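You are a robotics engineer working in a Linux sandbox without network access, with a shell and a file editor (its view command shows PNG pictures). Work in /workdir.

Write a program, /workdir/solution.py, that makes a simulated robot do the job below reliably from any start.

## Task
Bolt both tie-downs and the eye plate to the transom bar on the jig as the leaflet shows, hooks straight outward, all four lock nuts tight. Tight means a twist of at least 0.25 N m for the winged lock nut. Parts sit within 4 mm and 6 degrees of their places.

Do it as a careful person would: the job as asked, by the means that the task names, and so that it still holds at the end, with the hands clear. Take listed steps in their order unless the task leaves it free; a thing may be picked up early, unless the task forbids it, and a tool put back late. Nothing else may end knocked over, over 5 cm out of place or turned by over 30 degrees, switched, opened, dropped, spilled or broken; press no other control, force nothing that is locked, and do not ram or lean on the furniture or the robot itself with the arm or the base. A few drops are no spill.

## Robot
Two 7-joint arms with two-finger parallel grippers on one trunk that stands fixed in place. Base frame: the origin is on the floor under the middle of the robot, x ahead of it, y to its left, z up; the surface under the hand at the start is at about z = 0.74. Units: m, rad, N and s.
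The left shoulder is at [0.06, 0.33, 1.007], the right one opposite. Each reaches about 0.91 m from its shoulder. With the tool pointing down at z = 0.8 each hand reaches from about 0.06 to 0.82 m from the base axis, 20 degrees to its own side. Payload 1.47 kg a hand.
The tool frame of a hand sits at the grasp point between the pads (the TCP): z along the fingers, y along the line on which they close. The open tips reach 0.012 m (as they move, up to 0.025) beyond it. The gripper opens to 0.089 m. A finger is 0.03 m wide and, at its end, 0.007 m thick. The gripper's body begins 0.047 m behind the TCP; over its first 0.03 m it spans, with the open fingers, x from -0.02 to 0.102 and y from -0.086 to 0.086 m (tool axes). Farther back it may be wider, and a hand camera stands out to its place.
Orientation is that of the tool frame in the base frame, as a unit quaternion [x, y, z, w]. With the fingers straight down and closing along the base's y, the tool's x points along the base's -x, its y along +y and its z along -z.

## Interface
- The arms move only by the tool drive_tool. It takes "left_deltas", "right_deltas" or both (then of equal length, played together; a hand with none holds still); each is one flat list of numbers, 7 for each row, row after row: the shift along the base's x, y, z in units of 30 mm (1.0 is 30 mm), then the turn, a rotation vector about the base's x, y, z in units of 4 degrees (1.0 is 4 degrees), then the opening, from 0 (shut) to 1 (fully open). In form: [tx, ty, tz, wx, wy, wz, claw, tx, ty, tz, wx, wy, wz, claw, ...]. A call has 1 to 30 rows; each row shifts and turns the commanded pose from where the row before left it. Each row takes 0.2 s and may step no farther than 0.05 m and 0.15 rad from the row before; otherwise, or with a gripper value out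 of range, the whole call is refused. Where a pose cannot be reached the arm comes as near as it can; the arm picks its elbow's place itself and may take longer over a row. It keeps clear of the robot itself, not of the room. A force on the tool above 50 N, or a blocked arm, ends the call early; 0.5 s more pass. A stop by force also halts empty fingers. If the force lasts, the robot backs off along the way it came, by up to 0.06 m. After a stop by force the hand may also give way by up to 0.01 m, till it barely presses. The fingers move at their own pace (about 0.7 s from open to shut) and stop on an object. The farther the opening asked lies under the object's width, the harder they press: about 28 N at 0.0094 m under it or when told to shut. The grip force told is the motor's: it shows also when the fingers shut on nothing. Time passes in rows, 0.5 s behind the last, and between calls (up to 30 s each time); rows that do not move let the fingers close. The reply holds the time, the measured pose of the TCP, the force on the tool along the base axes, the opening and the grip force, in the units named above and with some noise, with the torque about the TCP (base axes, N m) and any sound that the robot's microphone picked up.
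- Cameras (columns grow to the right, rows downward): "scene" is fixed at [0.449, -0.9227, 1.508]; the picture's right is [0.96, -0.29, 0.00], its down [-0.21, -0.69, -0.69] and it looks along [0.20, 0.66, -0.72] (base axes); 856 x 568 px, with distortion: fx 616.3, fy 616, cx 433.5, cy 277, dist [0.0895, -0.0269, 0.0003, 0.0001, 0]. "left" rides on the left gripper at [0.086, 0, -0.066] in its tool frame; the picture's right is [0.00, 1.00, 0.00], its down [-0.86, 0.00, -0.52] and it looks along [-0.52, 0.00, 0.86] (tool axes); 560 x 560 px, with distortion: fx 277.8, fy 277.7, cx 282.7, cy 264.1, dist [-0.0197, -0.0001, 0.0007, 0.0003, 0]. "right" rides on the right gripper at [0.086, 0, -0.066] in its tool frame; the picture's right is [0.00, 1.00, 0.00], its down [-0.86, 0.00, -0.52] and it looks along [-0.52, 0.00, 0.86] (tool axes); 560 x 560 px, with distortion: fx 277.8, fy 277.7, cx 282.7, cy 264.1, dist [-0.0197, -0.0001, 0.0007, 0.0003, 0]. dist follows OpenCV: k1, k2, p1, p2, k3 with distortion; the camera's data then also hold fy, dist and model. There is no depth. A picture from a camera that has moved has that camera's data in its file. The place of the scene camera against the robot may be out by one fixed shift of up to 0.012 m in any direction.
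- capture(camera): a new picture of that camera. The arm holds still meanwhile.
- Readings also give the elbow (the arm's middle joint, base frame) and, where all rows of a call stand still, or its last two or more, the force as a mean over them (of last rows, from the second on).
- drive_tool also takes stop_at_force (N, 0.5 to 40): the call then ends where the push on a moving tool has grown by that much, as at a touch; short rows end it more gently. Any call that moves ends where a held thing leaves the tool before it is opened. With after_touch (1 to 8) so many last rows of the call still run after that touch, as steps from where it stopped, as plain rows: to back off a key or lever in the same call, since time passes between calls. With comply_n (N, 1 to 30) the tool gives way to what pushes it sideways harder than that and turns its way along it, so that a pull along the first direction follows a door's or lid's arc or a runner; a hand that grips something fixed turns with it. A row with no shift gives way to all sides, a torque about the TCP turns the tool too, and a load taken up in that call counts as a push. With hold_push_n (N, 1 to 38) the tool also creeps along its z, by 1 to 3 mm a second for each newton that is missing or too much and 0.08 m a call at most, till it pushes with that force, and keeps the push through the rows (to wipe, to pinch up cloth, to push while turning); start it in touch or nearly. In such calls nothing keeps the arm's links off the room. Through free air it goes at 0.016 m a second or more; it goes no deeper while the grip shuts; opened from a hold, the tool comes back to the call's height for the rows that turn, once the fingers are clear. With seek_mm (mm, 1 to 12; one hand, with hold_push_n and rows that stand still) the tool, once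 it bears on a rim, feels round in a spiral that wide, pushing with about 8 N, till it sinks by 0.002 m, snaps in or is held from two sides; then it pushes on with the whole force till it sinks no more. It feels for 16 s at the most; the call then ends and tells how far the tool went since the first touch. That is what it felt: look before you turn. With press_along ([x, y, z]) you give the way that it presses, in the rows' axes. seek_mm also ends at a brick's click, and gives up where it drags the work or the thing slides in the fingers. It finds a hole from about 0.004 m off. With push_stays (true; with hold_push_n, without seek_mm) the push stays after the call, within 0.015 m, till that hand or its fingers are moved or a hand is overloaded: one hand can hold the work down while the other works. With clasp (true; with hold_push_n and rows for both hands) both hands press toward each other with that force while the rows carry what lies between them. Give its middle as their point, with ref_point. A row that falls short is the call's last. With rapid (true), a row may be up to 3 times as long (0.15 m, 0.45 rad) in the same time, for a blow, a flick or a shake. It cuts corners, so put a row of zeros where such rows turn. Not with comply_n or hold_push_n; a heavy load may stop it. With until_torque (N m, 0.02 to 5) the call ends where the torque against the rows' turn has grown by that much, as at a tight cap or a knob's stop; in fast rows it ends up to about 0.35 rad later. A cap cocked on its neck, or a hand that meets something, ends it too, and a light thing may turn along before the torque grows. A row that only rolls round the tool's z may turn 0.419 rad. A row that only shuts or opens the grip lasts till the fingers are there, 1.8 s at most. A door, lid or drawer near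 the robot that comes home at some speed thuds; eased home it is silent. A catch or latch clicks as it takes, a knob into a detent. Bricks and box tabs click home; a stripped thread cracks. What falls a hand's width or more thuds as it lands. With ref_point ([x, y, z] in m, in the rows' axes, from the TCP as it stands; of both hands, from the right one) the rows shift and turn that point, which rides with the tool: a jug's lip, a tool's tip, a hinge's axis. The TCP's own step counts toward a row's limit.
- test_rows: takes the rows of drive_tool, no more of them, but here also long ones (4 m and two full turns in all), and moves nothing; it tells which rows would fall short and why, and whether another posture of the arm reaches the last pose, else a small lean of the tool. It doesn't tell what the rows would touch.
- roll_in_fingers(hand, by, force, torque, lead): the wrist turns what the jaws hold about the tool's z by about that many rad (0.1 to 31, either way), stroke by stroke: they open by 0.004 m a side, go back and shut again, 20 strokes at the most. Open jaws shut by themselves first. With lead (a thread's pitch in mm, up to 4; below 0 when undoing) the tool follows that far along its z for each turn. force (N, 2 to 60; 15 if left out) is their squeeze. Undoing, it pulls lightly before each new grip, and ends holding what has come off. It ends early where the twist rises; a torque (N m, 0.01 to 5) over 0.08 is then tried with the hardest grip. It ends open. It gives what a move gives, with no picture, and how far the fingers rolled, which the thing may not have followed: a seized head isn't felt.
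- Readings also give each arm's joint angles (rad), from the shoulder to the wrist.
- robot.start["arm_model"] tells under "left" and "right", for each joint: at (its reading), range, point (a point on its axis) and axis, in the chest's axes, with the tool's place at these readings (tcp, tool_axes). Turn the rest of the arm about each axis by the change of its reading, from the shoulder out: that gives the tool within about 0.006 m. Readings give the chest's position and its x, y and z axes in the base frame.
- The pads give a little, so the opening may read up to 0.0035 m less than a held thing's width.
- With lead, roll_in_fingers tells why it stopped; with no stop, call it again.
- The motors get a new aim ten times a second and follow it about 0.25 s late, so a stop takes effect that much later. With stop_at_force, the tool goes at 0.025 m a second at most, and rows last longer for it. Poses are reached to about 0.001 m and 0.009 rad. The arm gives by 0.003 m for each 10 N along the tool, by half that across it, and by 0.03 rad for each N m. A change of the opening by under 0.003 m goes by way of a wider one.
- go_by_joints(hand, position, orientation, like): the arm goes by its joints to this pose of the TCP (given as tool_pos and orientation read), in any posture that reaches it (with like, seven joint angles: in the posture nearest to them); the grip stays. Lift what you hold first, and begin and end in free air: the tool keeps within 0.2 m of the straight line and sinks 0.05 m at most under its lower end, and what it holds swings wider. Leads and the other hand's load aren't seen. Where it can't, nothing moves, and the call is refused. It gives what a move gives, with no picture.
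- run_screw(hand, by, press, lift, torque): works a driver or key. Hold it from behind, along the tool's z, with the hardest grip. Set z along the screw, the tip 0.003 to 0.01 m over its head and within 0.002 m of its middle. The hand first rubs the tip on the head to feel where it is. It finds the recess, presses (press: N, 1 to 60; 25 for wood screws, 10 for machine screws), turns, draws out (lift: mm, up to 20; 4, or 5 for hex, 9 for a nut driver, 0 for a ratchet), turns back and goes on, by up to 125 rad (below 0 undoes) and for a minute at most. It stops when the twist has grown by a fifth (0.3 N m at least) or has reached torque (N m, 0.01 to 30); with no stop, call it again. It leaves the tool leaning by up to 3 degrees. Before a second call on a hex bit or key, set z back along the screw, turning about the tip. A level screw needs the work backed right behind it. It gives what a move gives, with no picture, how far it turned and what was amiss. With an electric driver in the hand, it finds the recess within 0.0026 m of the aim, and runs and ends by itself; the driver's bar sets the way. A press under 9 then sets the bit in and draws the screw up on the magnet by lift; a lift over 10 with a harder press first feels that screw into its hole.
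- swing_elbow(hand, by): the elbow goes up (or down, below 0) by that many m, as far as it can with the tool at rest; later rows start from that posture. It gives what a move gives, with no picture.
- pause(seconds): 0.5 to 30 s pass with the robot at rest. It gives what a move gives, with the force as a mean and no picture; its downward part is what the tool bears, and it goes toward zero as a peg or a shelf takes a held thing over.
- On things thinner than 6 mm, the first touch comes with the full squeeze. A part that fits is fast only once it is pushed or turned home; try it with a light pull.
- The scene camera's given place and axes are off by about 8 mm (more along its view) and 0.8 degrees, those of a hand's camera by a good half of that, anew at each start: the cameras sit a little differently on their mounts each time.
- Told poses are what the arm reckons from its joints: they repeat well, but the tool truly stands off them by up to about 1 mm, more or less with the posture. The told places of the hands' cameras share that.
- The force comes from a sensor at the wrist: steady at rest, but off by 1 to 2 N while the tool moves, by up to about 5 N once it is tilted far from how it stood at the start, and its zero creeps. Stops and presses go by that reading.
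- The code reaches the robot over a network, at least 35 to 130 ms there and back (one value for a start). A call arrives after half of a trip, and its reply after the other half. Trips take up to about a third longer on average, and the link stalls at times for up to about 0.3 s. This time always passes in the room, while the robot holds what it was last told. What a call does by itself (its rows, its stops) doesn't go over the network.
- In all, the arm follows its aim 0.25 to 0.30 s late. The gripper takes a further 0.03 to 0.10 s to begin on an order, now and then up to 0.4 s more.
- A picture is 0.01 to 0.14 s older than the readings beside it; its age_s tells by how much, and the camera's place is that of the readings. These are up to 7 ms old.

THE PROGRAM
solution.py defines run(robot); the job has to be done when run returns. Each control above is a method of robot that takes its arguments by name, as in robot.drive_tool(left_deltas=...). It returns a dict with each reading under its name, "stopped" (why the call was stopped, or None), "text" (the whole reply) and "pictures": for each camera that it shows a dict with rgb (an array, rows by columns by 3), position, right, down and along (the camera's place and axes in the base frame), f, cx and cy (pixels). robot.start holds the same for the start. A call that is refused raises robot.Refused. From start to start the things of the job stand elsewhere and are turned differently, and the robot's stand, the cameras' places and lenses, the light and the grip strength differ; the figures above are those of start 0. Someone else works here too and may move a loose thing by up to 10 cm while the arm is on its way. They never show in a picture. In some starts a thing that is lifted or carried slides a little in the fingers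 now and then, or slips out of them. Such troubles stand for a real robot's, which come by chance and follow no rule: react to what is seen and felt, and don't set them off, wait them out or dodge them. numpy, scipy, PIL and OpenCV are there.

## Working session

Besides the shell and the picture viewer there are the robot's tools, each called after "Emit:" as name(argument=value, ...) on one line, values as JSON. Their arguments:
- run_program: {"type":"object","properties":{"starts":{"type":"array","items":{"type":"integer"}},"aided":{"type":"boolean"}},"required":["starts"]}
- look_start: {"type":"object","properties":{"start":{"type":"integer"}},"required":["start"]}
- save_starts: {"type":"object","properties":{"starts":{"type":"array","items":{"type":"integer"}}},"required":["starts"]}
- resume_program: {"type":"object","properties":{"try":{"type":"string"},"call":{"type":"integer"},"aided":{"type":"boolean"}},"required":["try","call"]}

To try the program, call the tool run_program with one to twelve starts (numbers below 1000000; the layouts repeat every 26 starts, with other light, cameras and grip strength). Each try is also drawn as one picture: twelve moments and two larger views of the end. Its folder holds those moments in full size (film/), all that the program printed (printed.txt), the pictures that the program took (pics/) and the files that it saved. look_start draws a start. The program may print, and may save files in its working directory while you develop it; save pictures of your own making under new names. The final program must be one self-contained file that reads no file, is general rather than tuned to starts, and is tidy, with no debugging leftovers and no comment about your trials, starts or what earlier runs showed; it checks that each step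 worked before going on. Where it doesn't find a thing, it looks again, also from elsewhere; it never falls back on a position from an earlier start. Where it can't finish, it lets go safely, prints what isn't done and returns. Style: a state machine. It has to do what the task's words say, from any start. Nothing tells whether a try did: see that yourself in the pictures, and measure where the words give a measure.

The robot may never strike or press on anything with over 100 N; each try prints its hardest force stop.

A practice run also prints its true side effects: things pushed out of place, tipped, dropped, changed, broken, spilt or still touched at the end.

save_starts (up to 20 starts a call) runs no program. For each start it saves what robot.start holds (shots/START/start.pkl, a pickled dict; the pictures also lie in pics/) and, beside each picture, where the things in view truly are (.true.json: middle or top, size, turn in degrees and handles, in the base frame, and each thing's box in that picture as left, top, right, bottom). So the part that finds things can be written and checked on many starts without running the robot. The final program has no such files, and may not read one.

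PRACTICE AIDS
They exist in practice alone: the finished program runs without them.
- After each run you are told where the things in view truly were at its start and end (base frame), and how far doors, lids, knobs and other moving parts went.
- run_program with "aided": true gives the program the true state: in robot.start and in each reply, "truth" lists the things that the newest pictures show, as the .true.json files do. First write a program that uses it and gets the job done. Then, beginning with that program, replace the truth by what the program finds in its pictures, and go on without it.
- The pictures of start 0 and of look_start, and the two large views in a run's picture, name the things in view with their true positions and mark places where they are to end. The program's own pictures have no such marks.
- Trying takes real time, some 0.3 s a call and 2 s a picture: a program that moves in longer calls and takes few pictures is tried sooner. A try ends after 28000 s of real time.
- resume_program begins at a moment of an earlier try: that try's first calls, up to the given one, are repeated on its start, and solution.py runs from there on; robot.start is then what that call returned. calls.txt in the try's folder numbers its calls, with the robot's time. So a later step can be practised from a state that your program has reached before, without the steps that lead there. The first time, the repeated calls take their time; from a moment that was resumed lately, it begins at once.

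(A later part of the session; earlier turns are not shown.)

Emit:
run_program(starts=[53,54,56,57,58,59,65,73,78,86,87,88], aided=true)

```text
start 53: the program ran to its end; ended at 106 s after 57 calls; force stops 0; side effects: none; picture: runs/024_start53/film.png
truly, at the start (base frame, m): short hex bolt middle [0.6, 0.162, 0.777], turned -98.0 degrees; wide backing washer middle [0.66, 0.424, 0.76], turned -93.0 degrees; small gold washer middle [0.559, -0.101, 0.76], turned -97.0 degrees; short hex bolt middle [0.594, 0.121, 0.777], turned -98.0 degrees; wide backing washer middle [0.657, 0.374, 0.76], turned -93.0 degrees; small gold washer middle [0.553, -0.144, 0.76], turned -97.0 degrees; short hex bolt middle [0.588, 0.079, 0.777], turned -98.0 degrees; wide backing washer middle [0.654, 0.324, 0.76], turned -93.0 degrees; small gold washer middle [0.548, -0.187, 0.76], turned -97.0 degrees; short hex bolt middle [0.582, 0.037, 0.777], turned -98.0 degrees; wide backing washer middle [0.651, 0.275, 0.76], turned -93.0 degrees; small gold washer middle [0.542, -0.229, 0.76], turned -97.0 degrees; transom bar middle [0.803, 0.044, 0.759], turned -94.0 degrees; gold eye plate middle [0.676, -0.254, 0.761], turned -143.0 degrees; retractable tie-down middle [0.813, 0.436, 0.771], turned 175.0 degrees; retractable tie-down middle [0.74, -0.415, 0.771], turned 0.0 degrees
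truly, at the end (base frame, m): short hex bolt middle [0.685, 0.105, 0.785], turned -90.0 degrees; wide backing washer middle [0.66, 0.424, 0.76], turned -93.0 degrees; short hex bolt middle [0.594, 0.121, 0.777], turned -98.0 degrees; wide backing washer middle [0.657, 0.374, 0.76], turned -93.0 degrees; small gold washer middle [0.553, -0.144, 0.76], turned -97.0 degrees; short hex bolt middle [0.588, 0.079, 0.777], turned -98.0 degrees; wide backing washer middle [0.654, 0.324, 0.76], turned -93.0 degrees; small gold washer middle [0.548, -0.187, 0.76], turned -97.0 degrees; short hex bolt middle [0.582, 0.037, 0.777], turned -98.0 degrees; wide backing washer middle [0.651, 0.275, 0.76], turned -93.0 degrees; small gold washer middle [0.542, -0.229, 0.76], turned -97.0 degrees; transom bar middle [0.803, 0.044, 0.759], turned -94.0 degrees; gold eye plate middle [0.676, -0.254, 0.761], turned -143.0 degrees; retractable tie-down middle [0.813, 0.436, 0.771], turned 175.0 degrees; retractable tie-down middle [0.74, -0.415, 0.771], turned 0.0 degrees; winged lock nut middle [0.669, -0.491, 0.751], turned 118.0 degrees
Traceback (most recent call last):
  File "solution.py", line 1856, in dev_run
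    try: main(job)
         ~~~~^^^^^
  File "solution.py", line 1867, in main
    def main(job): job.run()
                   ~~~~~~~^^
  File "solution.py", line 1370, in run
    self.state = getattr(self, self.state.name.lower())()
                 ~~~~~~~~~~~~~~~~~~~~~~~~~~~~~~~~~~~~~~^^
  File "solution.py", line 1668, in check_bolt
    if self.confirm(BOLT.shape, self.socket) <= SURE:
       ~~~~~~~~~~~~^^^^^^^^^^^^^^^^^^^^^^^^^
  File "solution.py", line 1652, in confirm
    for tool in [arm.aim] * large + tools:
                ~~~~~~~~~~^~~~~~~
TypeError: can't multiply sequence by non-int of type 'numpy.bool'

real 351 sim 106.2 calls 57 pics 17

start 54: the program ran to its end; ended at 107 s after 53 calls; force stops 0; side effects: none; picture: runs/024_start54/film.png
truly, at the start (base frame, m): short hex bolt middle [0.549, 0.092, 0.777], turned -81.0 degrees; wide backing washer middle [0.564, 0.365, 0.76], turned -104.0 degrees; small gold washer middle [0.584, -0.103, 0.76], turned -81.0 degrees; short hex bolt middle [0.555, 0.05, 0.777], turned -81.0 degrees; wide backing washer middle [0.552, 0.316, 0.76], turned -104.0 degrees; small gold washer middle [0.59, -0.146, 0.76], turned -81.0 degrees; short hex bolt middle [0.561, 0.009, 0.777], turned -81.0 degrees; wide backing washer middle [0.54, 0.268, 0.76], turned -104.0 degrees; small gold washer middle [0.597, -0.188, 0.76], turned -81.0 degrees; short hex bolt middle [0.568, -0.033, 0.777], turned -81.0 degrees; wide backing washer middle [0.527, 0.219, 0.76], turned -104.0 degrees; small gold washer middle [0.603, -0.231, 0.76], turned -81.0 degrees; transom bar middle [0.842, 0.002, 0.759], turned 98.0 degrees; gold eye plate middle [0.87, -0.43, 0.761], turned -109.0 degrees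; retractable tie-down middle [0.719, 0.389, 0.771], turned 85.0 degrees; retractable tie-down middle [0.75, -0.518, 0.771], turned -84.0 degrees
truly, at the end (base frame, m): short hex bolt middle [0.549, 0.092, 0.777], turned -81.0 degrees; wide backing washer middle [0.564, 0.365, 0.76], turned -104.0 degrees; small gold washer middle [0.584, -0.103, 0.76], turned -81.0 degrees; short hex bolt middle [0.555, 0.05, 0.777], turned -81.0 degrees; wide backing washer middle [0.552, 0.316, 0.76], turned -104.0 degrees; small gold washer middle [0.59, -0.146, 0.76], turned -81.0 degrees; short hex bolt middle [0.561, 0.009, 0.777], turned -81.0 degrees; wide backing washer middle [0.54, 0.268, 0.76], turned -104.0 degrees; small gold washer middle [0.597, -0.188, 0.76], turned -81.0 degrees; short hex bolt middle [0.685, -0.185, 0.785], turned -90.0 degrees; wide backing washer middle [0.527, 0.219, 0.76], turned -104.0 degrees; small gold washer middle [0.603, -0.231, 0.76], turned -81.0 degrees; transom bar middle [0.842, 0.002, 0.759], turned 98.0 degrees; gold eye plate middle [0.87, -0.43, 0.761], turned -109.0 degrees; retractable tie-down middle [0.719, 0.389, 0.771], turned 85.0 degrees; retractable tie-down middle [0.75, -0.518, 0.771], turned -84.0 degrees
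Traceback (most recent call last):
  File "solution.py", line 1856, in dev_run
    try: main(job)
         ~~~~^^^^^
  File "solution.py", line 1867, in main
    def main(job): job.run()
                   ~~~~~~~^^
  File "solution.py", line 1370, in run
    self.state = getattr(self, self.state.name.lower())()
                 ~~~~~~~~~~~~~~~~~~~~~~~~~~~~~~~~~~~~~~^^
  File "solution.py", line 1668, in check_bolt
    if self.confirm(BOLT.shape, self.socket) <= SURE:
       ~~~~~~~~~~~~^^^^^^^^^^^^^^^^^^^^^^^^^
  File "solution.py", line 1652, in confirm
    for tool in [arm.aim] * large + tools:
                ~~~~~~~~~~^~~~~~~
TypeError: can't multiply sequence by non-int of type 'numpy.bool'

real 275 sim 106.9 calls 53 pics 17

start 56: the program ran to its end; ended at 102 s after 55 calls; force stops 0; side effects: none; picture: runs/024_start56/film.png
truly, at the start (base frame, m): short hex bolt middle [0.611, 0.205, 0.777], turned -104.0 degrees; wide backing washer middle [0.604, 0.477, 0.76], turned -110.0 degrees; small gold washer middle [0.542, 0.011, 0.76], turned -83.0 degrees; short hex bolt middle [0.601, 0.164, 0.777], turned -104.0 degrees; wide backing washer middle [0.587, 0.43, 0.76], turned -110.0 degrees; small gold washer middle [0.547, -0.032, 0.76], turned -83.0 degrees; short hex bolt middle [0.591, 0.123, 0.777], turned -104.0 degrees; wide backing washer middle [0.569, 0.383, 0.76], turned -110.0 degrees; small gold washer middle [0.552, -0.075, 0.76], turned -83.0 degrees; short hex bolt middle [0.58, 0.083, 0.777], turned -104.0 degrees; wide backing washer middle [0.552, 0.336, 0.76], turned -110.0 degrees; small gold washer middle [0.557, -0.118, 0.76], turned -83.0 degrees; transom bar middle [0.794, 0.106, 0.759], turned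 86.0 degrees; gold eye plate middle [0.576, -0.372, 0.761], turned 24.0 degrees; retractable tie-down middle [0.761, 0.479, 0.771], turned -139.0 degrees; retractable tie-down middle [0.88, -0.372, 0.771], turned 12.0 degrees
truly, at the end (base frame, m): short hex bolt middle [0.685, 0.155, 0.785], turned -90.0 degrees; wide backing washer middle [0.604, 0.477, 0.76], turned -110.0 degrees; small gold washer middle [0.542, 0.011, 0.76], turned -83.0 degrees; short hex bolt middle [0.601, 0.164, 0.777], turned -104.0 degrees; wide backing washer middle [0.587, 0.43, 0.76], turned -110.0 degrees; small gold washer middle [0.547, -0.032, 0.76], turned -83.0 degrees; short hex bolt middle [0.591, 0.123, 0.777], turned -104.0 degrees; wide backing washer middle [0.569, 0.383, 0.76], turned -110.0 degrees; small gold washer middle [0.552, -0.075, 0.76], turned -83.0 degrees; short hex bolt middle [0.58, 0.083, 0.777], turned -104.0 degrees; wide backing washer middle [0.552, 0.336, 0.76], turned -110.0 degrees; small gold washer middle [0.557, -0.118, 0.76], turned -83.0 degrees; transom bar middle [0.794, 0.106, 0.759], turned 86.0 degrees; gold eye plate middle [0.576, -0.372, 0.761], turned 24.0 degrees; retractable tie-down middle [0.761, 0.479, 0.771], turned -139.0 degrees; retractable tie-down middle [0.88, -0.372, 0.771], turned 12.0 degrees
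Traceback (most recent call last):
  File "solution.py", line 1856, in dev_run
    try: main(job)
         ~~~~^^^^^
  File "solution.py", line 1867, in main
    def main(job): job.run()
                   ~~~~~~~^^
  File "solution.py", line 1370, in run
    self.state = getattr(self, self.state.name.lower())()
                 ~~~~~~~~~~~~~~~~~~~~~~~~~~~~~~~~~~~~~~^^
  File "solution.py", line 1668, in check_bolt
    if self.confirm(BOLT.shape, self.socket) <= SURE:
       ~~~~~~~~~~~~^^^^^^^^^^^^^^^^^^^^^^^^^
  File "solution.py", line 1652, in confirm
    for tool in [arm.aim] * large + tools:
                ~~~~~~~~~~^~~~~~~
TypeError: can't multiply sequence by non-int of type 'numpy.bool'

real 347 sim 102.4 calls 55 pics 17

start 57: the program ran to its end; ended at 104 s after 55 calls; force stops 0; side effects: none; picture: runs/024_start57/film.png
truly, at the start (base frame, m): short hex bolt middle [0.574, 0.02, 0.777], turned -100.0 degrees; wide backing washer middle [0.634, 0.242, 0.76], turned -109.0 degrees; small gold washer middle [0.555, -0.223, 0.76], turned -89.0 degrees; short hex bolt middle [0.567, -0.022, 0.777], turned -100.0 degrees; wide backing washer middle [0.618, 0.195, 0.76], turned -109.0 degrees; small gold washer middle [0.556, -0.266, 0.76], turned -89.0 degrees; short hex bolt middle [0.559, -0.063, 0.777], turned -100.0 degrees; wide backing washer middle [0.601, 0.148, 0.76], turned -109.0 degrees; small gold washer middle [0.557, -0.309, 0.76], turned -89.0 degrees; short hex bolt middle [0.551, -0.104, 0.777], turned -100.0 degrees; wide backing washer middle [0.585, 0.101, 0.76], turned -109.0 degrees; small gold washer middle [0.557, -0.352, 0.76], turned -89.0 degrees; transom bar middle [0.813, -0.163, 0.759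], turned 89.0 degrees; gold eye plate middle [0.768, -0.483, 0.761], turned 4.0 degrees; retractable tie-down middle [0.763, 0.25, 0.771], turned -57.0 degrees; retractable tie-down middle [0.766, -0.559, 0.771], turned 4.0 degrees
truly, at the end (base frame, m): short hex bolt middle [0.685, -0.045, 0.785], turned -92.0 degrees; wide backing washer middle [0.634, 0.242, 0.76], turned -109.0 degrees; small gold washer middle [0.555, -0.223, 0.76], turned -89.0 degrees; wide backing washer middle [0.618, 0.195, 0.76], turned -109.0 degrees; small gold washer middle [0.556, -0.266, 0.76], turned -89.0 degrees; short hex bolt middle [0.559, -0.063, 0.777], turned -100.0 degrees; wide backing washer middle [0.601, 0.148, 0.76], turned -109.0 degrees; small gold washer middle [0.557, -0.309, 0.76], turned -89.0 degrees; short hex bolt middle [0.551, -0.104, 0.777], turned -100.0 degrees; wide backing washer middle [0.585, 0.101, 0.76], turned -109.0 degrees; small gold washer middle [0.557, -0.352, 0.76], turned -89.0 degrees; transom bar middle [0.813, -0.163, 0.759], turned 89.0 degrees; gold eye plate middle [0.768, -0.483, 0.761], turned 4.0 degrees; retractable tie-down middle [0.763, 0.25, 0.771], turned -57.0 degrees; retractable tie-down middle [0.766, -0.559, 0.771], turned 4.0 degrees; winged lock nut middle [0.548, -0.623, 0.751], turned 170.0 degrees
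Traceback (most recent call last):
  File "solution.py", line 1856, in dev_run
    try: main(job)
         ~~~~^^^^^
  File "solution.py", line 1867, in main
    def main(job): job.run()
                   ~~~~~~~^^
  File "solution.py", line 1370, in run
    self.state = getattr(self, self.state.name.lower())()
                 ~~~~~~~~~~~~~~~~~~~~~~~~~~~~~~~~~~~~~~^^
  File "solution.py", line 1668, in check_bolt
    if self.confirm(BOLT.shape, self.socket) <= SURE:
       ~~~~~~~~~~~~^^^^^^^^^^^^^^^^^^^^^^^^^
  File "solution.py", line 1652, in confirm
    for tool in [arm.aim] * large + tools:
                ~~~~~~~~~~^~~~~~~
TypeError: can't multiply sequence by non-int of type 'numpy.bool'

real 358 sim 104.2 calls 55 pics 17

start 58: the program ran to its end; ended at 107 s after 55 calls; force stops 0; side effects: none; picture: runs/024_start58/film.png
truly, at the start (base frame, m): short hex bolt middle [0.552, 0.127, 0.777], turned -96.0 degrees; wide backing washer middle [0.569, 0.364, 0.76], turned -81.0 degrees; small gold washer middle [0.55, -0.062, 0.76], turned -86.0 degrees; short hex bolt middle [0.547, 0.085, 0.777], turned -96.0 degrees; wide backing washer middle [0.577, 0.315, 0.76], turned -81.0 degrees; small gold washer middle [0.554, -0.105, 0.76], turned -86.0 degrees; short hex bolt middle [0.543, 0.044, 0.777], turned -96.0 degrees; wide backing washer middle [0.585, 0.265, 0.76], turned -81.0 degrees; small gold washer middle [0.557, -0.148, 0.76], turned -86.0 degrees; short hex bolt middle [0.539, 0.002, 0.777], turned -96.0 degrees; wide backing washer middle [0.592, 0.216, 0.76], turned -81.0 degrees; small gold washer middle [0.56, -0.191, 0.76], turned -86.0 degrees; transom bar middle [0.818, 0.092, 0.759], turned 82.0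 degrees; gold eye plate middle [0.623, -0.076, 0.761], turned 94.0 degrees; retractable tie-down middle [0.684, 0.312, 0.771], turned 80.0 degrees; retractable tie-down middle [0.736, -0.47, 0.771], turned -17.0 degrees
truly, at the end (base frame, m): short hex bolt middle [0.685, 0.055, 0.785], turned -90.0 degrees; wide backing washer middle [0.569, 0.364, 0.76], turned -81.0 degrees; small gold washer middle [0.55, -0.062, 0.76], turned -86.0 degrees; short hex bolt middle [0.547, 0.085, 0.777], turned -96.0 degrees; wide backing washer middle [0.577, 0.315, 0.76], turned -81.0 degrees; small gold washer middle [0.554, -0.105, 0.76], turned -86.0 degrees; wide backing washer middle [0.585, 0.265, 0.76], turned -81.0 degrees; small gold washer middle [0.557, -0.148, 0.76], turned -86.0 degrees; short hex bolt middle [0.539, 0.002, 0.777], turned -96.0 degrees; wide backing washer middle [0.592, 0.216, 0.76], turned -81.0 degrees; small gold washer middle [0.56, -0.191, 0.76], turned -86.0 degrees; transom bar middle [0.818, 0.092, 0.759], turned 82.0 degrees; gold eye plate middle [0.623, -0.076, 0.761], turned 94.0 degrees; retractable tie-down middle [0.684, 0.312, 0.771], turned 80.0 degrees; retractable tie-down middle [0.736, -0.47, 0.771], turned -17.0 degrees; winged lock nut middle [0.566, -0.26, 0.751], turned -38.0 degrees
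Traceback (most recent call last):
  File "solution.py", line 1856, in dev_run
    try: main(job)
         ~~~~^^^^^
  File "solution.py", line 1867, in main
    def main(job): job.run()
                   ~~~~~~~^^
  File "solution.py", line 1370, in run
    self.state = getattr(self, self.state.name.lower())()
                 ~~~~~~~~~~~~~~~~~~~~~~~~~~~~~~~~~~~~~~^^
  File "solution.py", line 1668, in check_bolt
    if self.confirm(BOLT.shape, self.socket) <= SURE:
       ~~~~~~~~~~~~^^^^^^^^^^^^^^^^^^^^^^^^^
  File "solution.py", line 1652, in confirm
    for tool in [arm.aim] * large + tools:
                ~~~~~~~~~~^~~~~~~
TypeError: can't multiply sequence by non-int of type 'numpy.bool'

real 331 sim 106.7 calls 55 pics 17

start 59: the program ran to its end; ended at 104 s after 54 calls; force stops 0; side effects: none; picture: runs/024_start59/film.png
truly, at the start (base frame, m): short hex bolt middle [0.585, 0.111, 0.777], turned -111.0 degrees; wide backing washer middle [0.604, 0.399, 0.76], turned -104.0 degrees; small gold washer middle [0.572, -0.144, 0.76], turned -92.0 degrees; short hex bolt middle [0.57, 0.072, 0.777], turned -111.0 degrees; wide backing washer middle [0.592, 0.351, 0.76], turned -104.0 degrees; small gold washer middle [0.57, -0.187, 0.76], turned -92.0 degrees; short hex bolt middle [0.555, 0.033, 0.777], turned -111.0 degrees; wide backing washer middle [0.58, 0.302, 0.76], turned -104.0 degrees; small gold washer middle [0.569, -0.23, 0.76], turned -92.0 degrees; short hex bolt middle [0.539, -0.006, 0.777], turned -111.0 degrees; wide backing washer middle [0.568, 0.254, 0.76], turned -104.0 degrees; small gold washer middle [0.567, -0.273, 0.76], turned -92.0 degrees; transom bar middle [0.8, -0.063, 0.759], turned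 -99.0 degrees; gold eye plate middle [0.744, -0.375, 0.761], turned -6.0 degrees; retractable tie-down middle [0.709, 0.363, 0.771], turned 101.0 degrees; retractable tie-down middle [0.805, -0.476, 0.771], turned 9.0 degrees
truly, at the end (base frame, m): short hex bolt middle [0.585, 0.111, 0.777], turned -111.0 degrees; wide backing washer middle [0.604, 0.399, 0.76], turned -104.0 degrees; small gold washer middle [0.572, -0.144, 0.76], turned -92.0 degrees; short hex bolt middle [0.57, 0.072, 0.777], turned -111.0 degrees; wide backing washer middle [0.592, 0.351, 0.76], turned -104.0 degrees; small gold washer middle [0.57, -0.187, 0.76], turned -92.0 degrees; short hex bolt middle [0.555, 0.033, 0.777], turned -111.0 degrees; wide backing washer middle [0.58, 0.302, 0.76], turned -104.0 degrees; small gold washer middle [0.569, -0.23, 0.76], turned -92.0 degrees; short hex bolt middle [0.685, -0.185, 0.785], turned -150.0 degrees; wide backing washer middle [0.568, 0.254, 0.76], turned -104.0 degrees; small gold washer middle [0.567, -0.273, 0.76], turned -92.0 degrees; transom bar middle [0.8, -0.063, 0.759], turned -99.0 degrees; gold eye plate middle [0.744, -0.375, 0.761], turned -6.0 degrees; retractable tie-down middle [0.709, 0.363, 0.771], turned 101.0 degrees; retractable tie-down middle [0.805, -0.476, 0.771], turned 9.0 degrees
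Traceback (most recent call last):
  File "solution.py", line 1856, in dev_run
    try: main(job)
         ~~~~^^^^^
  File "solution.py", line 1867, in main
    def main(job): job.run()
                   ~~~~~~~^^
  File "solution.py", line 1370, in run
    self.state = getattr(self, self.state.name.lower())()
                 ~~~~~~~~~~~~~~~~~~~~~~~~~~~~~~~~~~~~~~^^
  File "solution.py", line 1668, in check_bolt
    if self.confirm(BOLT.shape, self.socket) <= SURE:
       ~~~~~~~~~~~~^^^^^^^^^^^^^^^^^^^^^^^^^
  File "solution.py", line 1652, in confirm
    for tool in [arm.aim] * large + tools:
                ~~~~~~~~~~^~~~~~~
TypeError: can't multiply sequence by non-int of type 'numpy.bool'

real 279 sim 104.5 calls 54 pics 17

start 65: the program ran to its end; ended at 104 s after 54 calls; force stops 0; side effects: none; picture: runs/024_start65/film.png
truly, at the start (base frame, m): short hex bolt middle [0.621, 0.122, 0.777], turned -72.0 degrees; wide backing washer middle [0.683, 0.348, 0.76], turned -102.0 degrees; small gold washer middle [0.648, -0.136, 0.76], turned -96.0 degrees; short hex bolt middle [0.634, 0.082, 0.777], turned -72.0 degrees; wide backing washer middle [0.673, 0.299, 0.76], turned -102.0 degrees; small gold washer middle [0.643, -0.178, 0.76], turned -96.0 degrees; short hex bolt middle [0.646, 0.042, 0.777], turned -72.0 degrees; wide backing washer middle [0.663, 0.25, 0.76], turned -102.0 degrees; small gold washer middle [0.639, -0.221, 0.76], turned -96.0 degrees; short hex bolt middle [0.659, 0.002, 0.777], turned -72.0 degrees; wide backing washer middle [0.652, 0.201, 0.76], turned -102.0 degrees; small gold washer middle [0.634, -0.264, 0.76], turned -96.0 degrees; transom bar middle [0.839, -0.036, 0.759], turned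 -77.0 degrees; gold eye plate middle [0.586, -0.464, 0.761], turned 64.0 degrees; retractable tie-down middle [0.774, 0.39, 0.771], turned -96.0 degrees; retractable tie-down middle [0.812, -0.456, 0.771], turned -34.0 degrees
truly, at the end (base frame, m): short hex bolt middle [0.621, 0.122, 0.777], turned -72.0 degrees; wide backing washer middle [0.683, 0.348, 0.76], turned -102.0 degrees; small gold washer middle [0.648, -0.136, 0.76], turned -96.0 degrees; short hex bolt middle [0.634, 0.082, 0.777], turned -72.0 degrees; wide backing washer middle [0.673, 0.299, 0.76], turned -102.0 degrees; small gold washer middle [0.643, -0.178, 0.76], turned -96.0 degrees; short hex bolt middle [0.646, 0.042, 0.777], turned -72.0 degrees; wide backing washer middle [0.663, 0.25, 0.76], turned -102.0 degrees; small gold washer middle [0.639, -0.221, 0.76], turned -96.0 degrees; short hex bolt middle [0.735, -0.185, 0.785], turned -90.0 degrees; wide backing washer middle [0.652, 0.201, 0.76], turned -102.0 degrees; small gold washer middle [0.634, -0.264, 0.76], turned -96.0 degrees; transom bar middle [0.839, -0.036, 0.759], turned -77.0 degrees; gold eye plate middle [0.586, -0.464, 0.761], turned 64.0 degrees; retractable tie-down middle [0.774, 0.39, 0.771], turned -96.0 degrees; retractable tie-down middle [0.812, -0.456, 0.771], turned -34.0 degrees
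Traceback (most recent call last):
  File "solution.py", line 1856, in dev_run
    try: main(job)
         ~~~~^^^^^
  File "solution.py", line 1867, in main
    def main(job): job.run()
                   ~~~~~~~^^
  File "solution.py", line 1370, in run
    self.state = getattr(self, self.state.name.lower())()
                 ~~~~~~~~~~~~~~~~~~~~~~~~~~~~~~~~~~~~~~^^
  File "solution.py", line 1668, in check_bolt
    if self.confirm(BOLT.shape, self.socket) <= SURE:
       ~~~~~~~~~~~~^^^^^^^^^^^^^^^^^^^^^^^^^
  File "solution.py", line 1652, in confirm
    for tool in [arm.aim] * large + tools:
                ~~~~~~~~~~^~~~~~~
TypeError: can't multiply sequence by non-int of type 'numpy.bool'

real 284 sim 104.2 calls 54 pics 17

start 73: the program ran to its end; ended at 105 s after 53 calls; force stops 0; side effects: none; picture: runs/024_start73/film.png
truly, at the start (base frame, m): short hex bolt middle [0.597, 0.156, 0.777], turned -88.0 degrees; wide backing washer middle [0.61, 0.372, 0.76], turned -101.0 degrees; small gold washer middle [0.668, -0.037, 0.76], turned -90.0 degrees; short hex bolt middle [0.598, 0.114, 0.777], turned -88.0 degrees; wide backing washer middle [0.6, 0.323, 0.76], turned -101.0 degrees; small gold washer middle [0.669, -0.08, 0.76], turned -90.0 degrees; short hex bolt middle [0.6, 0.072, 0.777], turned -88.0 degrees; wide backing washer middle [0.59, 0.274, 0.76], turned -101.0 degrees; small gold washer middle [0.669, -0.123, 0.76], turned -90.0 degrees; short hex bolt middle [0.601, 0.03, 0.777], turned -88.0 degrees; wide backing washer middle [0.58, 0.225, 0.76], turned -101.0 degrees; small gold washer middle [0.669, -0.166, 0.76], turned -90.0 degrees; transom bar middle [0.827, -0.026, 0.759], turned -99.0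 degrees; gold eye plate middle [0.817, -0.327, 0.761], turned -2.0 degrees; retractable tie-down middle [0.713, 0.403, 0.771], turned -108.0 degrees; retractable tie-down middle [0.773, -0.477, 0.771], turned -71.0 degrees
truly, at the end (base frame, m): short hex bolt middle [0.735, 0.105, 0.785], turned -90.0 degrees; wide backing washer middle [0.61, 0.372, 0.76], turned -101.0 degrees; small gold washer middle [0.668, -0.037, 0.76], turned -90.0 degrees; short hex bolt middle [0.598, 0.114, 0.777], turned -88.0 degrees; wide backing washer middle [0.6, 0.323, 0.76], turned -101.0 degrees; small gold washer middle [0.669, -0.08, 0.76], turned -90.0 degrees; short hex bolt middle [0.6, 0.072, 0.777], turned -88.0 degrees; wide backing washer middle [0.59, 0.274, 0.76], turned -101.0 degrees; small gold washer middle [0.669, -0.123, 0.76], turned -90.0 degrees; short hex bolt middle [0.601, 0.03, 0.777], turned -88.0 degrees; wide backing washer middle [0.58, 0.225, 0.76], turned -101.0 degrees; small gold washer middle [0.669, -0.166, 0.76], turned -90.0 degrees; transom bar middle [0.827, -0.026, 0.759], turned -99.0 degrees; gold eye plate middle [0.817, -0.327, 0.761], turned -2.0 degrees; retractable tie-down middle [0.713, 0.403, 0.771], turned -108.0 degrees; retractable tie-down middle [0.773, -0.477, 0.771], turned -71.0 degrees
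Traceback (most recent call last):
  File "solution.py", line 1856, in dev_run
    try: main(job)
         ~~~~^^^^^
  File "solution.py", line 1867, in main
    def main(job): job.run()
                   ~~~~~~~^^
  File "solution.py", line 1370, in run
    self.state = getattr(self, self.state.name.lower())()
                 ~~~~~~~~~~~~~~~~~~~~~~~~~~~~~~~~~~~~~~^^
  File "solution.py", line 1668, in check_bolt
    if self.confirm(BOLT.shape, self.socket) <= SURE:
       ~~~~~~~~~~~~^^^^^^^^^^^^^^^^^^^^^^^^^
  File "solution.py", line 1652, in confirm
    for tool in [arm.aim] * large + tools:
                ~~~~~~~~~~^~~~~~~
TypeError: can't multiply sequence by non-int of type 'numpy.bool'

real 313 sim 105.2 calls 53 pics 17

start 78: the program ran to its end; ended at 106 s after 57 calls; force stops 0; side effects: none; picture: runs/024_start78/film.png
truly, at the start (base frame, m): short hex bolt middle [0.574, 0.068, 0.777], turned -88.0 degrees; wide backing washer middle [0.567, 0.323, 0.76], turned -96.0 degrees; small gold washer middle [0.56, -0.134, 0.76], turned -86.0 degrees; short hex bolt middle [0.575, 0.026, 0.777], turned -88.0 degrees; wide backing washer middle [0.562, 0.273, 0.76], turned -96.0 degrees; small gold washer middle [0.563, -0.177, 0.76], turned -86.0 degrees; short hex bolt middle [0.576, -0.016, 0.777], turned -88.0 degrees; wide backing washer middle [0.557, 0.224, 0.76], turned -96.0 degrees; small gold washer middle [0.567, -0.22, 0.76], turned -86.0 degrees; short hex bolt middle [0.577, -0.058, 0.777], turned -88.0 degrees; wide backing washer middle [0.552, 0.174, 0.76], turned -96.0 degrees; small gold washer middle [0.57, -0.263, 0.76], turned -86.0 degrees; transom bar middle [0.806, -0.095, 0.759], turned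 -90.0 degrees; gold eye plate middle [0.831, -0.463, 0.761], turned 62.0 degrees; retractable tie-down middle [0.701, 0.31, 0.771], turned 71.0 degrees; retractable tie-down middle [0.81, -0.614, 0.771], turned -18.0 degrees
truly, at the end (base frame, m): short hex bolt middle [0.685, 0.005, 0.785], turned -91.0 degrees; small gold washer middle [0.56, -0.134, 0.76], turned -86.0 degrees; short hex bolt middle [0.575, 0.026, 0.777], turned -88.0 degrees; small gold washer middle [0.563, -0.177, 0.76], turned -86.0 degrees; short hex bolt middle [0.576, -0.016, 0.777], turned -88.0 degrees; small gold washer middle [0.567, -0.22, 0.76], turned -86.0 degrees; short hex bolt middle [0.577, -0.058, 0.777], turned -88.0 degrees; small gold washer middle [0.57, -0.263, 0.76], turned -86.0 degrees; transom bar middle [0.806, -0.095, 0.759], turned -90.0 degrees; gold eye plate middle [0.831, -0.463, 0.761], turned 62.0 degrees; retractable tie-down middle [0.701, 0.31, 0.771], turned 71.0 degrees; retractable tie-down middle [0.81, -0.614, 0.771], turned -18.0 degrees; winged lock nut middle [0.624, -0.41, 0.751], turned 133.0 degrees; winged lock nut middle [0.662, -0.497, 0.751], turned -137.0 degrees; winged lock nut middle [0.649, -0.31, 0.751], turned 124.0 degrees; winged lock nut middle [0.527, -0.456, 0.751], turned -82.0 degrees
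Traceback (most recent call last):
  File "solution.py", line 1856, in dev_run
    try: main(job)
         ~~~~^^^^^
  File "solution.py", line 1867, in main
    def main(job): job.run()
                   ~~~~~~~^^
  File "solution.py", line 1370, in run
    self.state = getattr(self, self.state.name.lower())()
                 ~~~~~~~~~~~~~~~~~~~~~~~~~~~~~~~~~~~~~~^^
  File "solution.py", line 1668, in check_bolt
    if self.confirm(BOLT.shape, self.socket) <= SURE:
       ~~~~~~~~~~~~^^^^^^^^^^^^^^^^^^^^^^^^^
  File "solution.py", line 1652, in confirm
    for tool in [arm.aim] * large + tools:
                ~~~~~~~~~~^~~~~~~
TypeError: can't multiply sequence by non-int of type 'numpy.bool'

real 277 sim 105.8 calls 57 pics 17

start 86: the program ran to its end; ended at 158 s after 85 calls; force stops 0; side effects: none; picture: runs/024_start86/film.png
truly, at the start (base frame, m): short hex bolt middle [0.533, 0.038, 0.777], turned -67.0 degrees; wide backing washer middle [0.567, 0.346, 0.76], turned -89.0 degrees; small gold washer middle [0.547, -0.175, 0.76], turned -78.0 degrees; short hex bolt middle [0.549, -0.001, 0.777], turned -67.0 degrees; wide backing washer middle [0.568, 0.296, 0.76], turned -89.0 degrees; small gold washer middle [0.556, -0.217, 0.76], turned -78.0 degrees; short hex bolt middle [0.566, -0.04, 0.777], turned -67.0 degrees; wide backing washer middle [0.569, 0.246, 0.76], turned -89.0 degrees; small gold washer middle [0.565, -0.259, 0.76], turned -78.0 degrees; short hex bolt middle [0.582, -0.078, 0.777], turned -67.0 degrees; wide backing washer middle [0.569, 0.196, 0.76], turned -89.0 degrees; small gold washer middle [0.575, -0.301, 0.76], turned -78.0 degrees; transom bar middle [0.812, -0.058, 0.759], turned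 -91.0 degrees; gold eye plate middle [0.728, -0.624, 0.761], turned -9.0 degrees; retractable tie-down middle [0.645, 0.246, 0.771], turned -87.0 degrees; retractable tie-down middle [0.785, -0.489, 0.771], turned 7.0 degrees
truly, at the end (base frame, m): short hex bolt middle [0.533, 0.038, 0.777], turned -67.0 degrees; wide backing washer middle [0.567, 0.346, 0.76], turned -89.0 degrees; small gold washer middle [0.547, -0.175, 0.76], turned -78.0 degrees; short hex bolt middle [0.549, -0.001, 0.777], turned -67.0 degrees; wide backing washer middle [0.568, 0.296, 0.76], turned -89.0 degrees; small gold washer middle [0.556, -0.217, 0.76], turned -78.0 degrees; short hex bolt middle [0.566, -0.04, 0.777], turned -67.0 degrees; wide backing washer middle [0.569, 0.246, 0.76], turned -89.0 degrees; small gold washer middle [0.565, -0.259, 0.76], turned -78.0 degrees; short hex bolt middle [0.685, -0.235, 0.785], turned -91.0 degrees; wide backing washer middle [0.569, 0.196, 0.76], turned -89.0 degrees; small gold washer middle [0.575, -0.301, 0.76], turned -78.0 degrees; transom bar middle [0.812, -0.058, 0.759], turned -91.0 degrees; gold eye plate middle [0.728, -0.624, 0.761], turned -9.0 degrees; retractable tie-down middle [0.645, 0.246, 0.771], turned -87.0 degrees; retractable tie-down middle [0.785, -0.489, 0.771], turned 7.0 degrees
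[34 65s] missing ['tie-down']
[50 103s] missing ['tie-down']
Traceback (most recent call last):
  File "solution.py", line 1856, in dev_run
    try: main(job)
         ~~~~^^^^^
  File "solution.py", line 1867, in main
    def main(job): job.run()
                   ~~~~~~~^^
  File "solution.py", line 1370, in run
    self.state = getattr(self, self.state.name.lower())()
                 ~~~~~~~~~~~~~~~~~~~~~~~~~~~~~~~~~~~~~~^^
  File "solution.py", line 1668, in check_bolt
    if self.confirm(BOLT.shape, self.socket) <= SURE:
       ~~~~~~~~~~~~^^^^^^^^^^^^^^^^^^^^^^^^^
  File "solution.py", line 1652, in confirm
    for tool in [arm.aim] * large + tools:
                ~~~~~~~~~~^~~~~~~
TypeError: can't multiply sequence by non-int of type 'numpy.bool'

real 461 sim 157.6 calls 85 pics 27

start 87: the program ran to its end; ended at 111 s after 58 calls; force stops 0; side effects: none; picture: runs/024_start87/film.png
truly, at the start (base frame, m): short hex bolt middle [0.541, 0.112, 0.777], turned -97.0 degrees; wide backing washer middle [0.609, 0.394, 0.76], turned -81.0 degrees; small gold washer middle [0.577, -0.104, 0.76], turned -85.0 degrees; short hex bolt middle [0.536, 0.07, 0.777], turned -97.0 degrees; wide backing washer middle [0.617, 0.345, 0.76], turned -81.0 degrees; small gold washer middle [0.581, -0.147, 0.76], turned -85.0 degrees; short hex bolt middle [0.531, 0.028, 0.777], turned -97.0 degrees; wide backing washer middle [0.625, 0.295, 0.76], turned -81.0 degrees; small gold washer middle [0.584, -0.19, 0.76], turned -85.0 degrees; short hex bolt middle [0.526, -0.013, 0.777], turned -97.0 degrees; wide backing washer middle [0.633, 0.246, 0.76], turned -81.0 degrees; small gold washer middle [0.588, -0.233, 0.76], turned -85.0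 degrees; transom bar middle [0.825, -0.061, 0.759], turned -86.0 degrees; gold eye plate middle [0.56, -0.339, 0.761], turned -66.0 degrees; retractable tie-down middle [0.798, 0.34, 0.771], turned -113.0 degrees; retractable tie-down middle [0.792, -0.385, 0.771], turned -8.0 degrees
truly, at the end (base frame, m): short hex bolt middle [0.685, 0.054, 0.785], turned -90.0 degrees; wide backing washer middle [0.609, 0.394, 0.76], turned -81.0 degrees; small gold washer middle [0.577, -0.104, 0.76], turned -85.0 degrees; short hex bolt middle [0.536, 0.07, 0.777], turned -97.0 degrees; wide backing washer middle [0.617, 0.345, 0.76], turned -81.0 degrees; small gold washer middle [0.581, -0.147, 0.76], turned -85.0 degrees; short hex bolt middle [0.531, 0.028, 0.777], turned -97.0 degrees; wide backing washer middle [0.625, 0.295, 0.76], turned -81.0 degrees; small gold washer middle [0.584, -0.19, 0.76], turned -85.0 degrees; short hex bolt middle [0.526, -0.013, 0.777], turned -97.0 degrees; wide backing washer middle [0.633, 0.246, 0.76], turned -81.0 degrees; small gold washer middle [0.588, -0.233, 0.76], turned -85.0 degrees; transom bar middle [0.825, -0.061, 0.759], turned -86.0 degrees; gold eye plate middle [0.56, -0.339, 0.761], turned -66.0 degrees; retractable tie-down middle [0.798, 0.34, 0.771], turned -113.0 degrees; retractable tie-down middle [0.792, -0.385, 0.771], turned -8.0 degrees
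Traceback (most recent call last):
  File "solution.py", line 1856, in dev_run
    try: main(job)
         ~~~~^^^^^
  File "solution.py", line 1867, in main
    def main(job): job.run()
                   ~~~~~~~^^
  File "solution.py", line 1370, in run
    self.state = getattr(self, self.state.name.lower())()
                 ~~~~~~~~~~~~~~~~~~~~~~~~~~~~~~~~~~~~~~^^
  File "solution.py", line 1668, in check_bolt
    if self.confirm(BOLT.shape, self.socket) <= SURE:
       ~~~~~~~~~~~~^^^^^^^^^^^^^^^^^^^^^^^^^
  File "solution.py", line 1652, in confirm
    for tool in [arm.aim] * large + tools:
                ~~~~~~~~~~^~~~~~~
TypeError: can't multiply sequence by non-int of type 'numpy.bool'

real 330 sim 110.8 calls 58 pics 17

start 88: the program ran to its end; ended at 107 s after 56 calls; force stops 0; side effects: none; picture: runs/024_start88/film.png
truly, at the start (base frame, m): short hex bolt middle [0.586, 0.042, 0.777], turned -86.0 degrees; wide backing washer middle [0.59, 0.278, 0.76], turned -82.0 degrees; small gold washer middle [0.572, -0.198, 0.76], turned -100.0 degrees; short hex bolt middle [0.588, 0.0, 0.777], turned -86.0 degrees; wide backing washer middle [0.597, 0.228, 0.76], turned -82.0 degrees; small gold washer middle [0.565, -0.24, 0.76], turned -100.0 degrees; short hex bolt middle [0.591, -0.042, 0.777], turned -86.0 degrees; wide backing washer middle [0.603, 0.179, 0.76], turned -82.0 degrees; small gold washer middle [0.557, -0.283, 0.76], turned -100.0 degrees; short hex bolt middle [0.594, -0.084, 0.777], turned -86.0 degrees; wide backing washer middle [0.61, 0.129, 0.76], turned -82.0 degrees; small gold washer middle [0.549, -0.325, 0.76], turned -100.0 degrees; transom bar middle [0.786, -0.192, 0.759], turned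 -92.0 degrees; gold eye plate middle [0.865, -0.191, 0.761], turned -86.0 degrees; retractable tie-down middle [0.827, 0.227, 0.771], turned -11.0 degrees; retractable tie-down middle [0.712, -0.566, 0.771], turned -135.0 degrees
truly, at the end (base frame, m): short hex bolt middle [0.685, 0.005, 0.785], turned -92.0 degrees; wide backing washer middle [0.59, 0.278, 0.76], turned -82.0 degrees; small gold washer middle [0.572, -0.198, 0.76], turned -100.0 degrees; short hex bolt middle [0.588, 0.0, 0.777], turned -86.0 degrees; wide backing washer middle [0.597, 0.228, 0.76], turned -82.0 degrees; small gold washer middle [0.565, -0.24, 0.76], turned -100.0 degrees; short hex bolt middle [0.591, -0.042, 0.777], turned -86.0 degrees; wide backing washer middle [0.603, 0.179, 0.76], turned -82.0 degrees; small gold washer middle [0.557, -0.283, 0.76], turned -100.0 degrees; short hex bolt middle [0.594, -0.084, 0.777], turned -86.0 degrees; wide backing washer middle [0.61, 0.129, 0.76], turned -82.0 degrees; small gold washer middle [0.549, -0.325, 0.76], turned -100.0 degrees; transom bar middle [0.786, -0.192, 0.759], turned -92.0 degrees; gold eye plate middle [0.865, -0.191, 0.761], turned -86.0 degrees; retractable tie-down middle [0.827, 0.227, 0.771], turned -11.0 degrees; retractable tie-down middle [0.712, -0.566, 0.771], turned -135.0 degrees
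Traceback (most recent call last):
  File "solution.py", line 1856, in dev_run
    try: main(job)
         ~~~~^^^^^
  File "solution.py", line 1867, in main
    def main(job): job.run()
                   ~~~~~~~^^
  File "solution.py", line 1370, in run
    self.state = getattr(self, self.state.name.lower())()
                 ~~~~~~~~~~~~~~~~~~~~~~~~~~~~~~~~~~~~~~^^
  File "solution.py", line 1668, in check_bolt
    if self.confirm(BOLT.shape, self.socket) <= SURE:
       ~~~~~~~~~~~~^^^^^^^^^^^^^^^^^^^^^^^^^
  File "solution.py", line 1652, in confirm
    for tool in [arm.aim] * large + tools:
                ~~~~~~~~~~^~~~~~~
TypeError: can't multiply sequence by non-int of type 'numpy.bool'

real 320 sim 106.9 calls 56 pics 17
```

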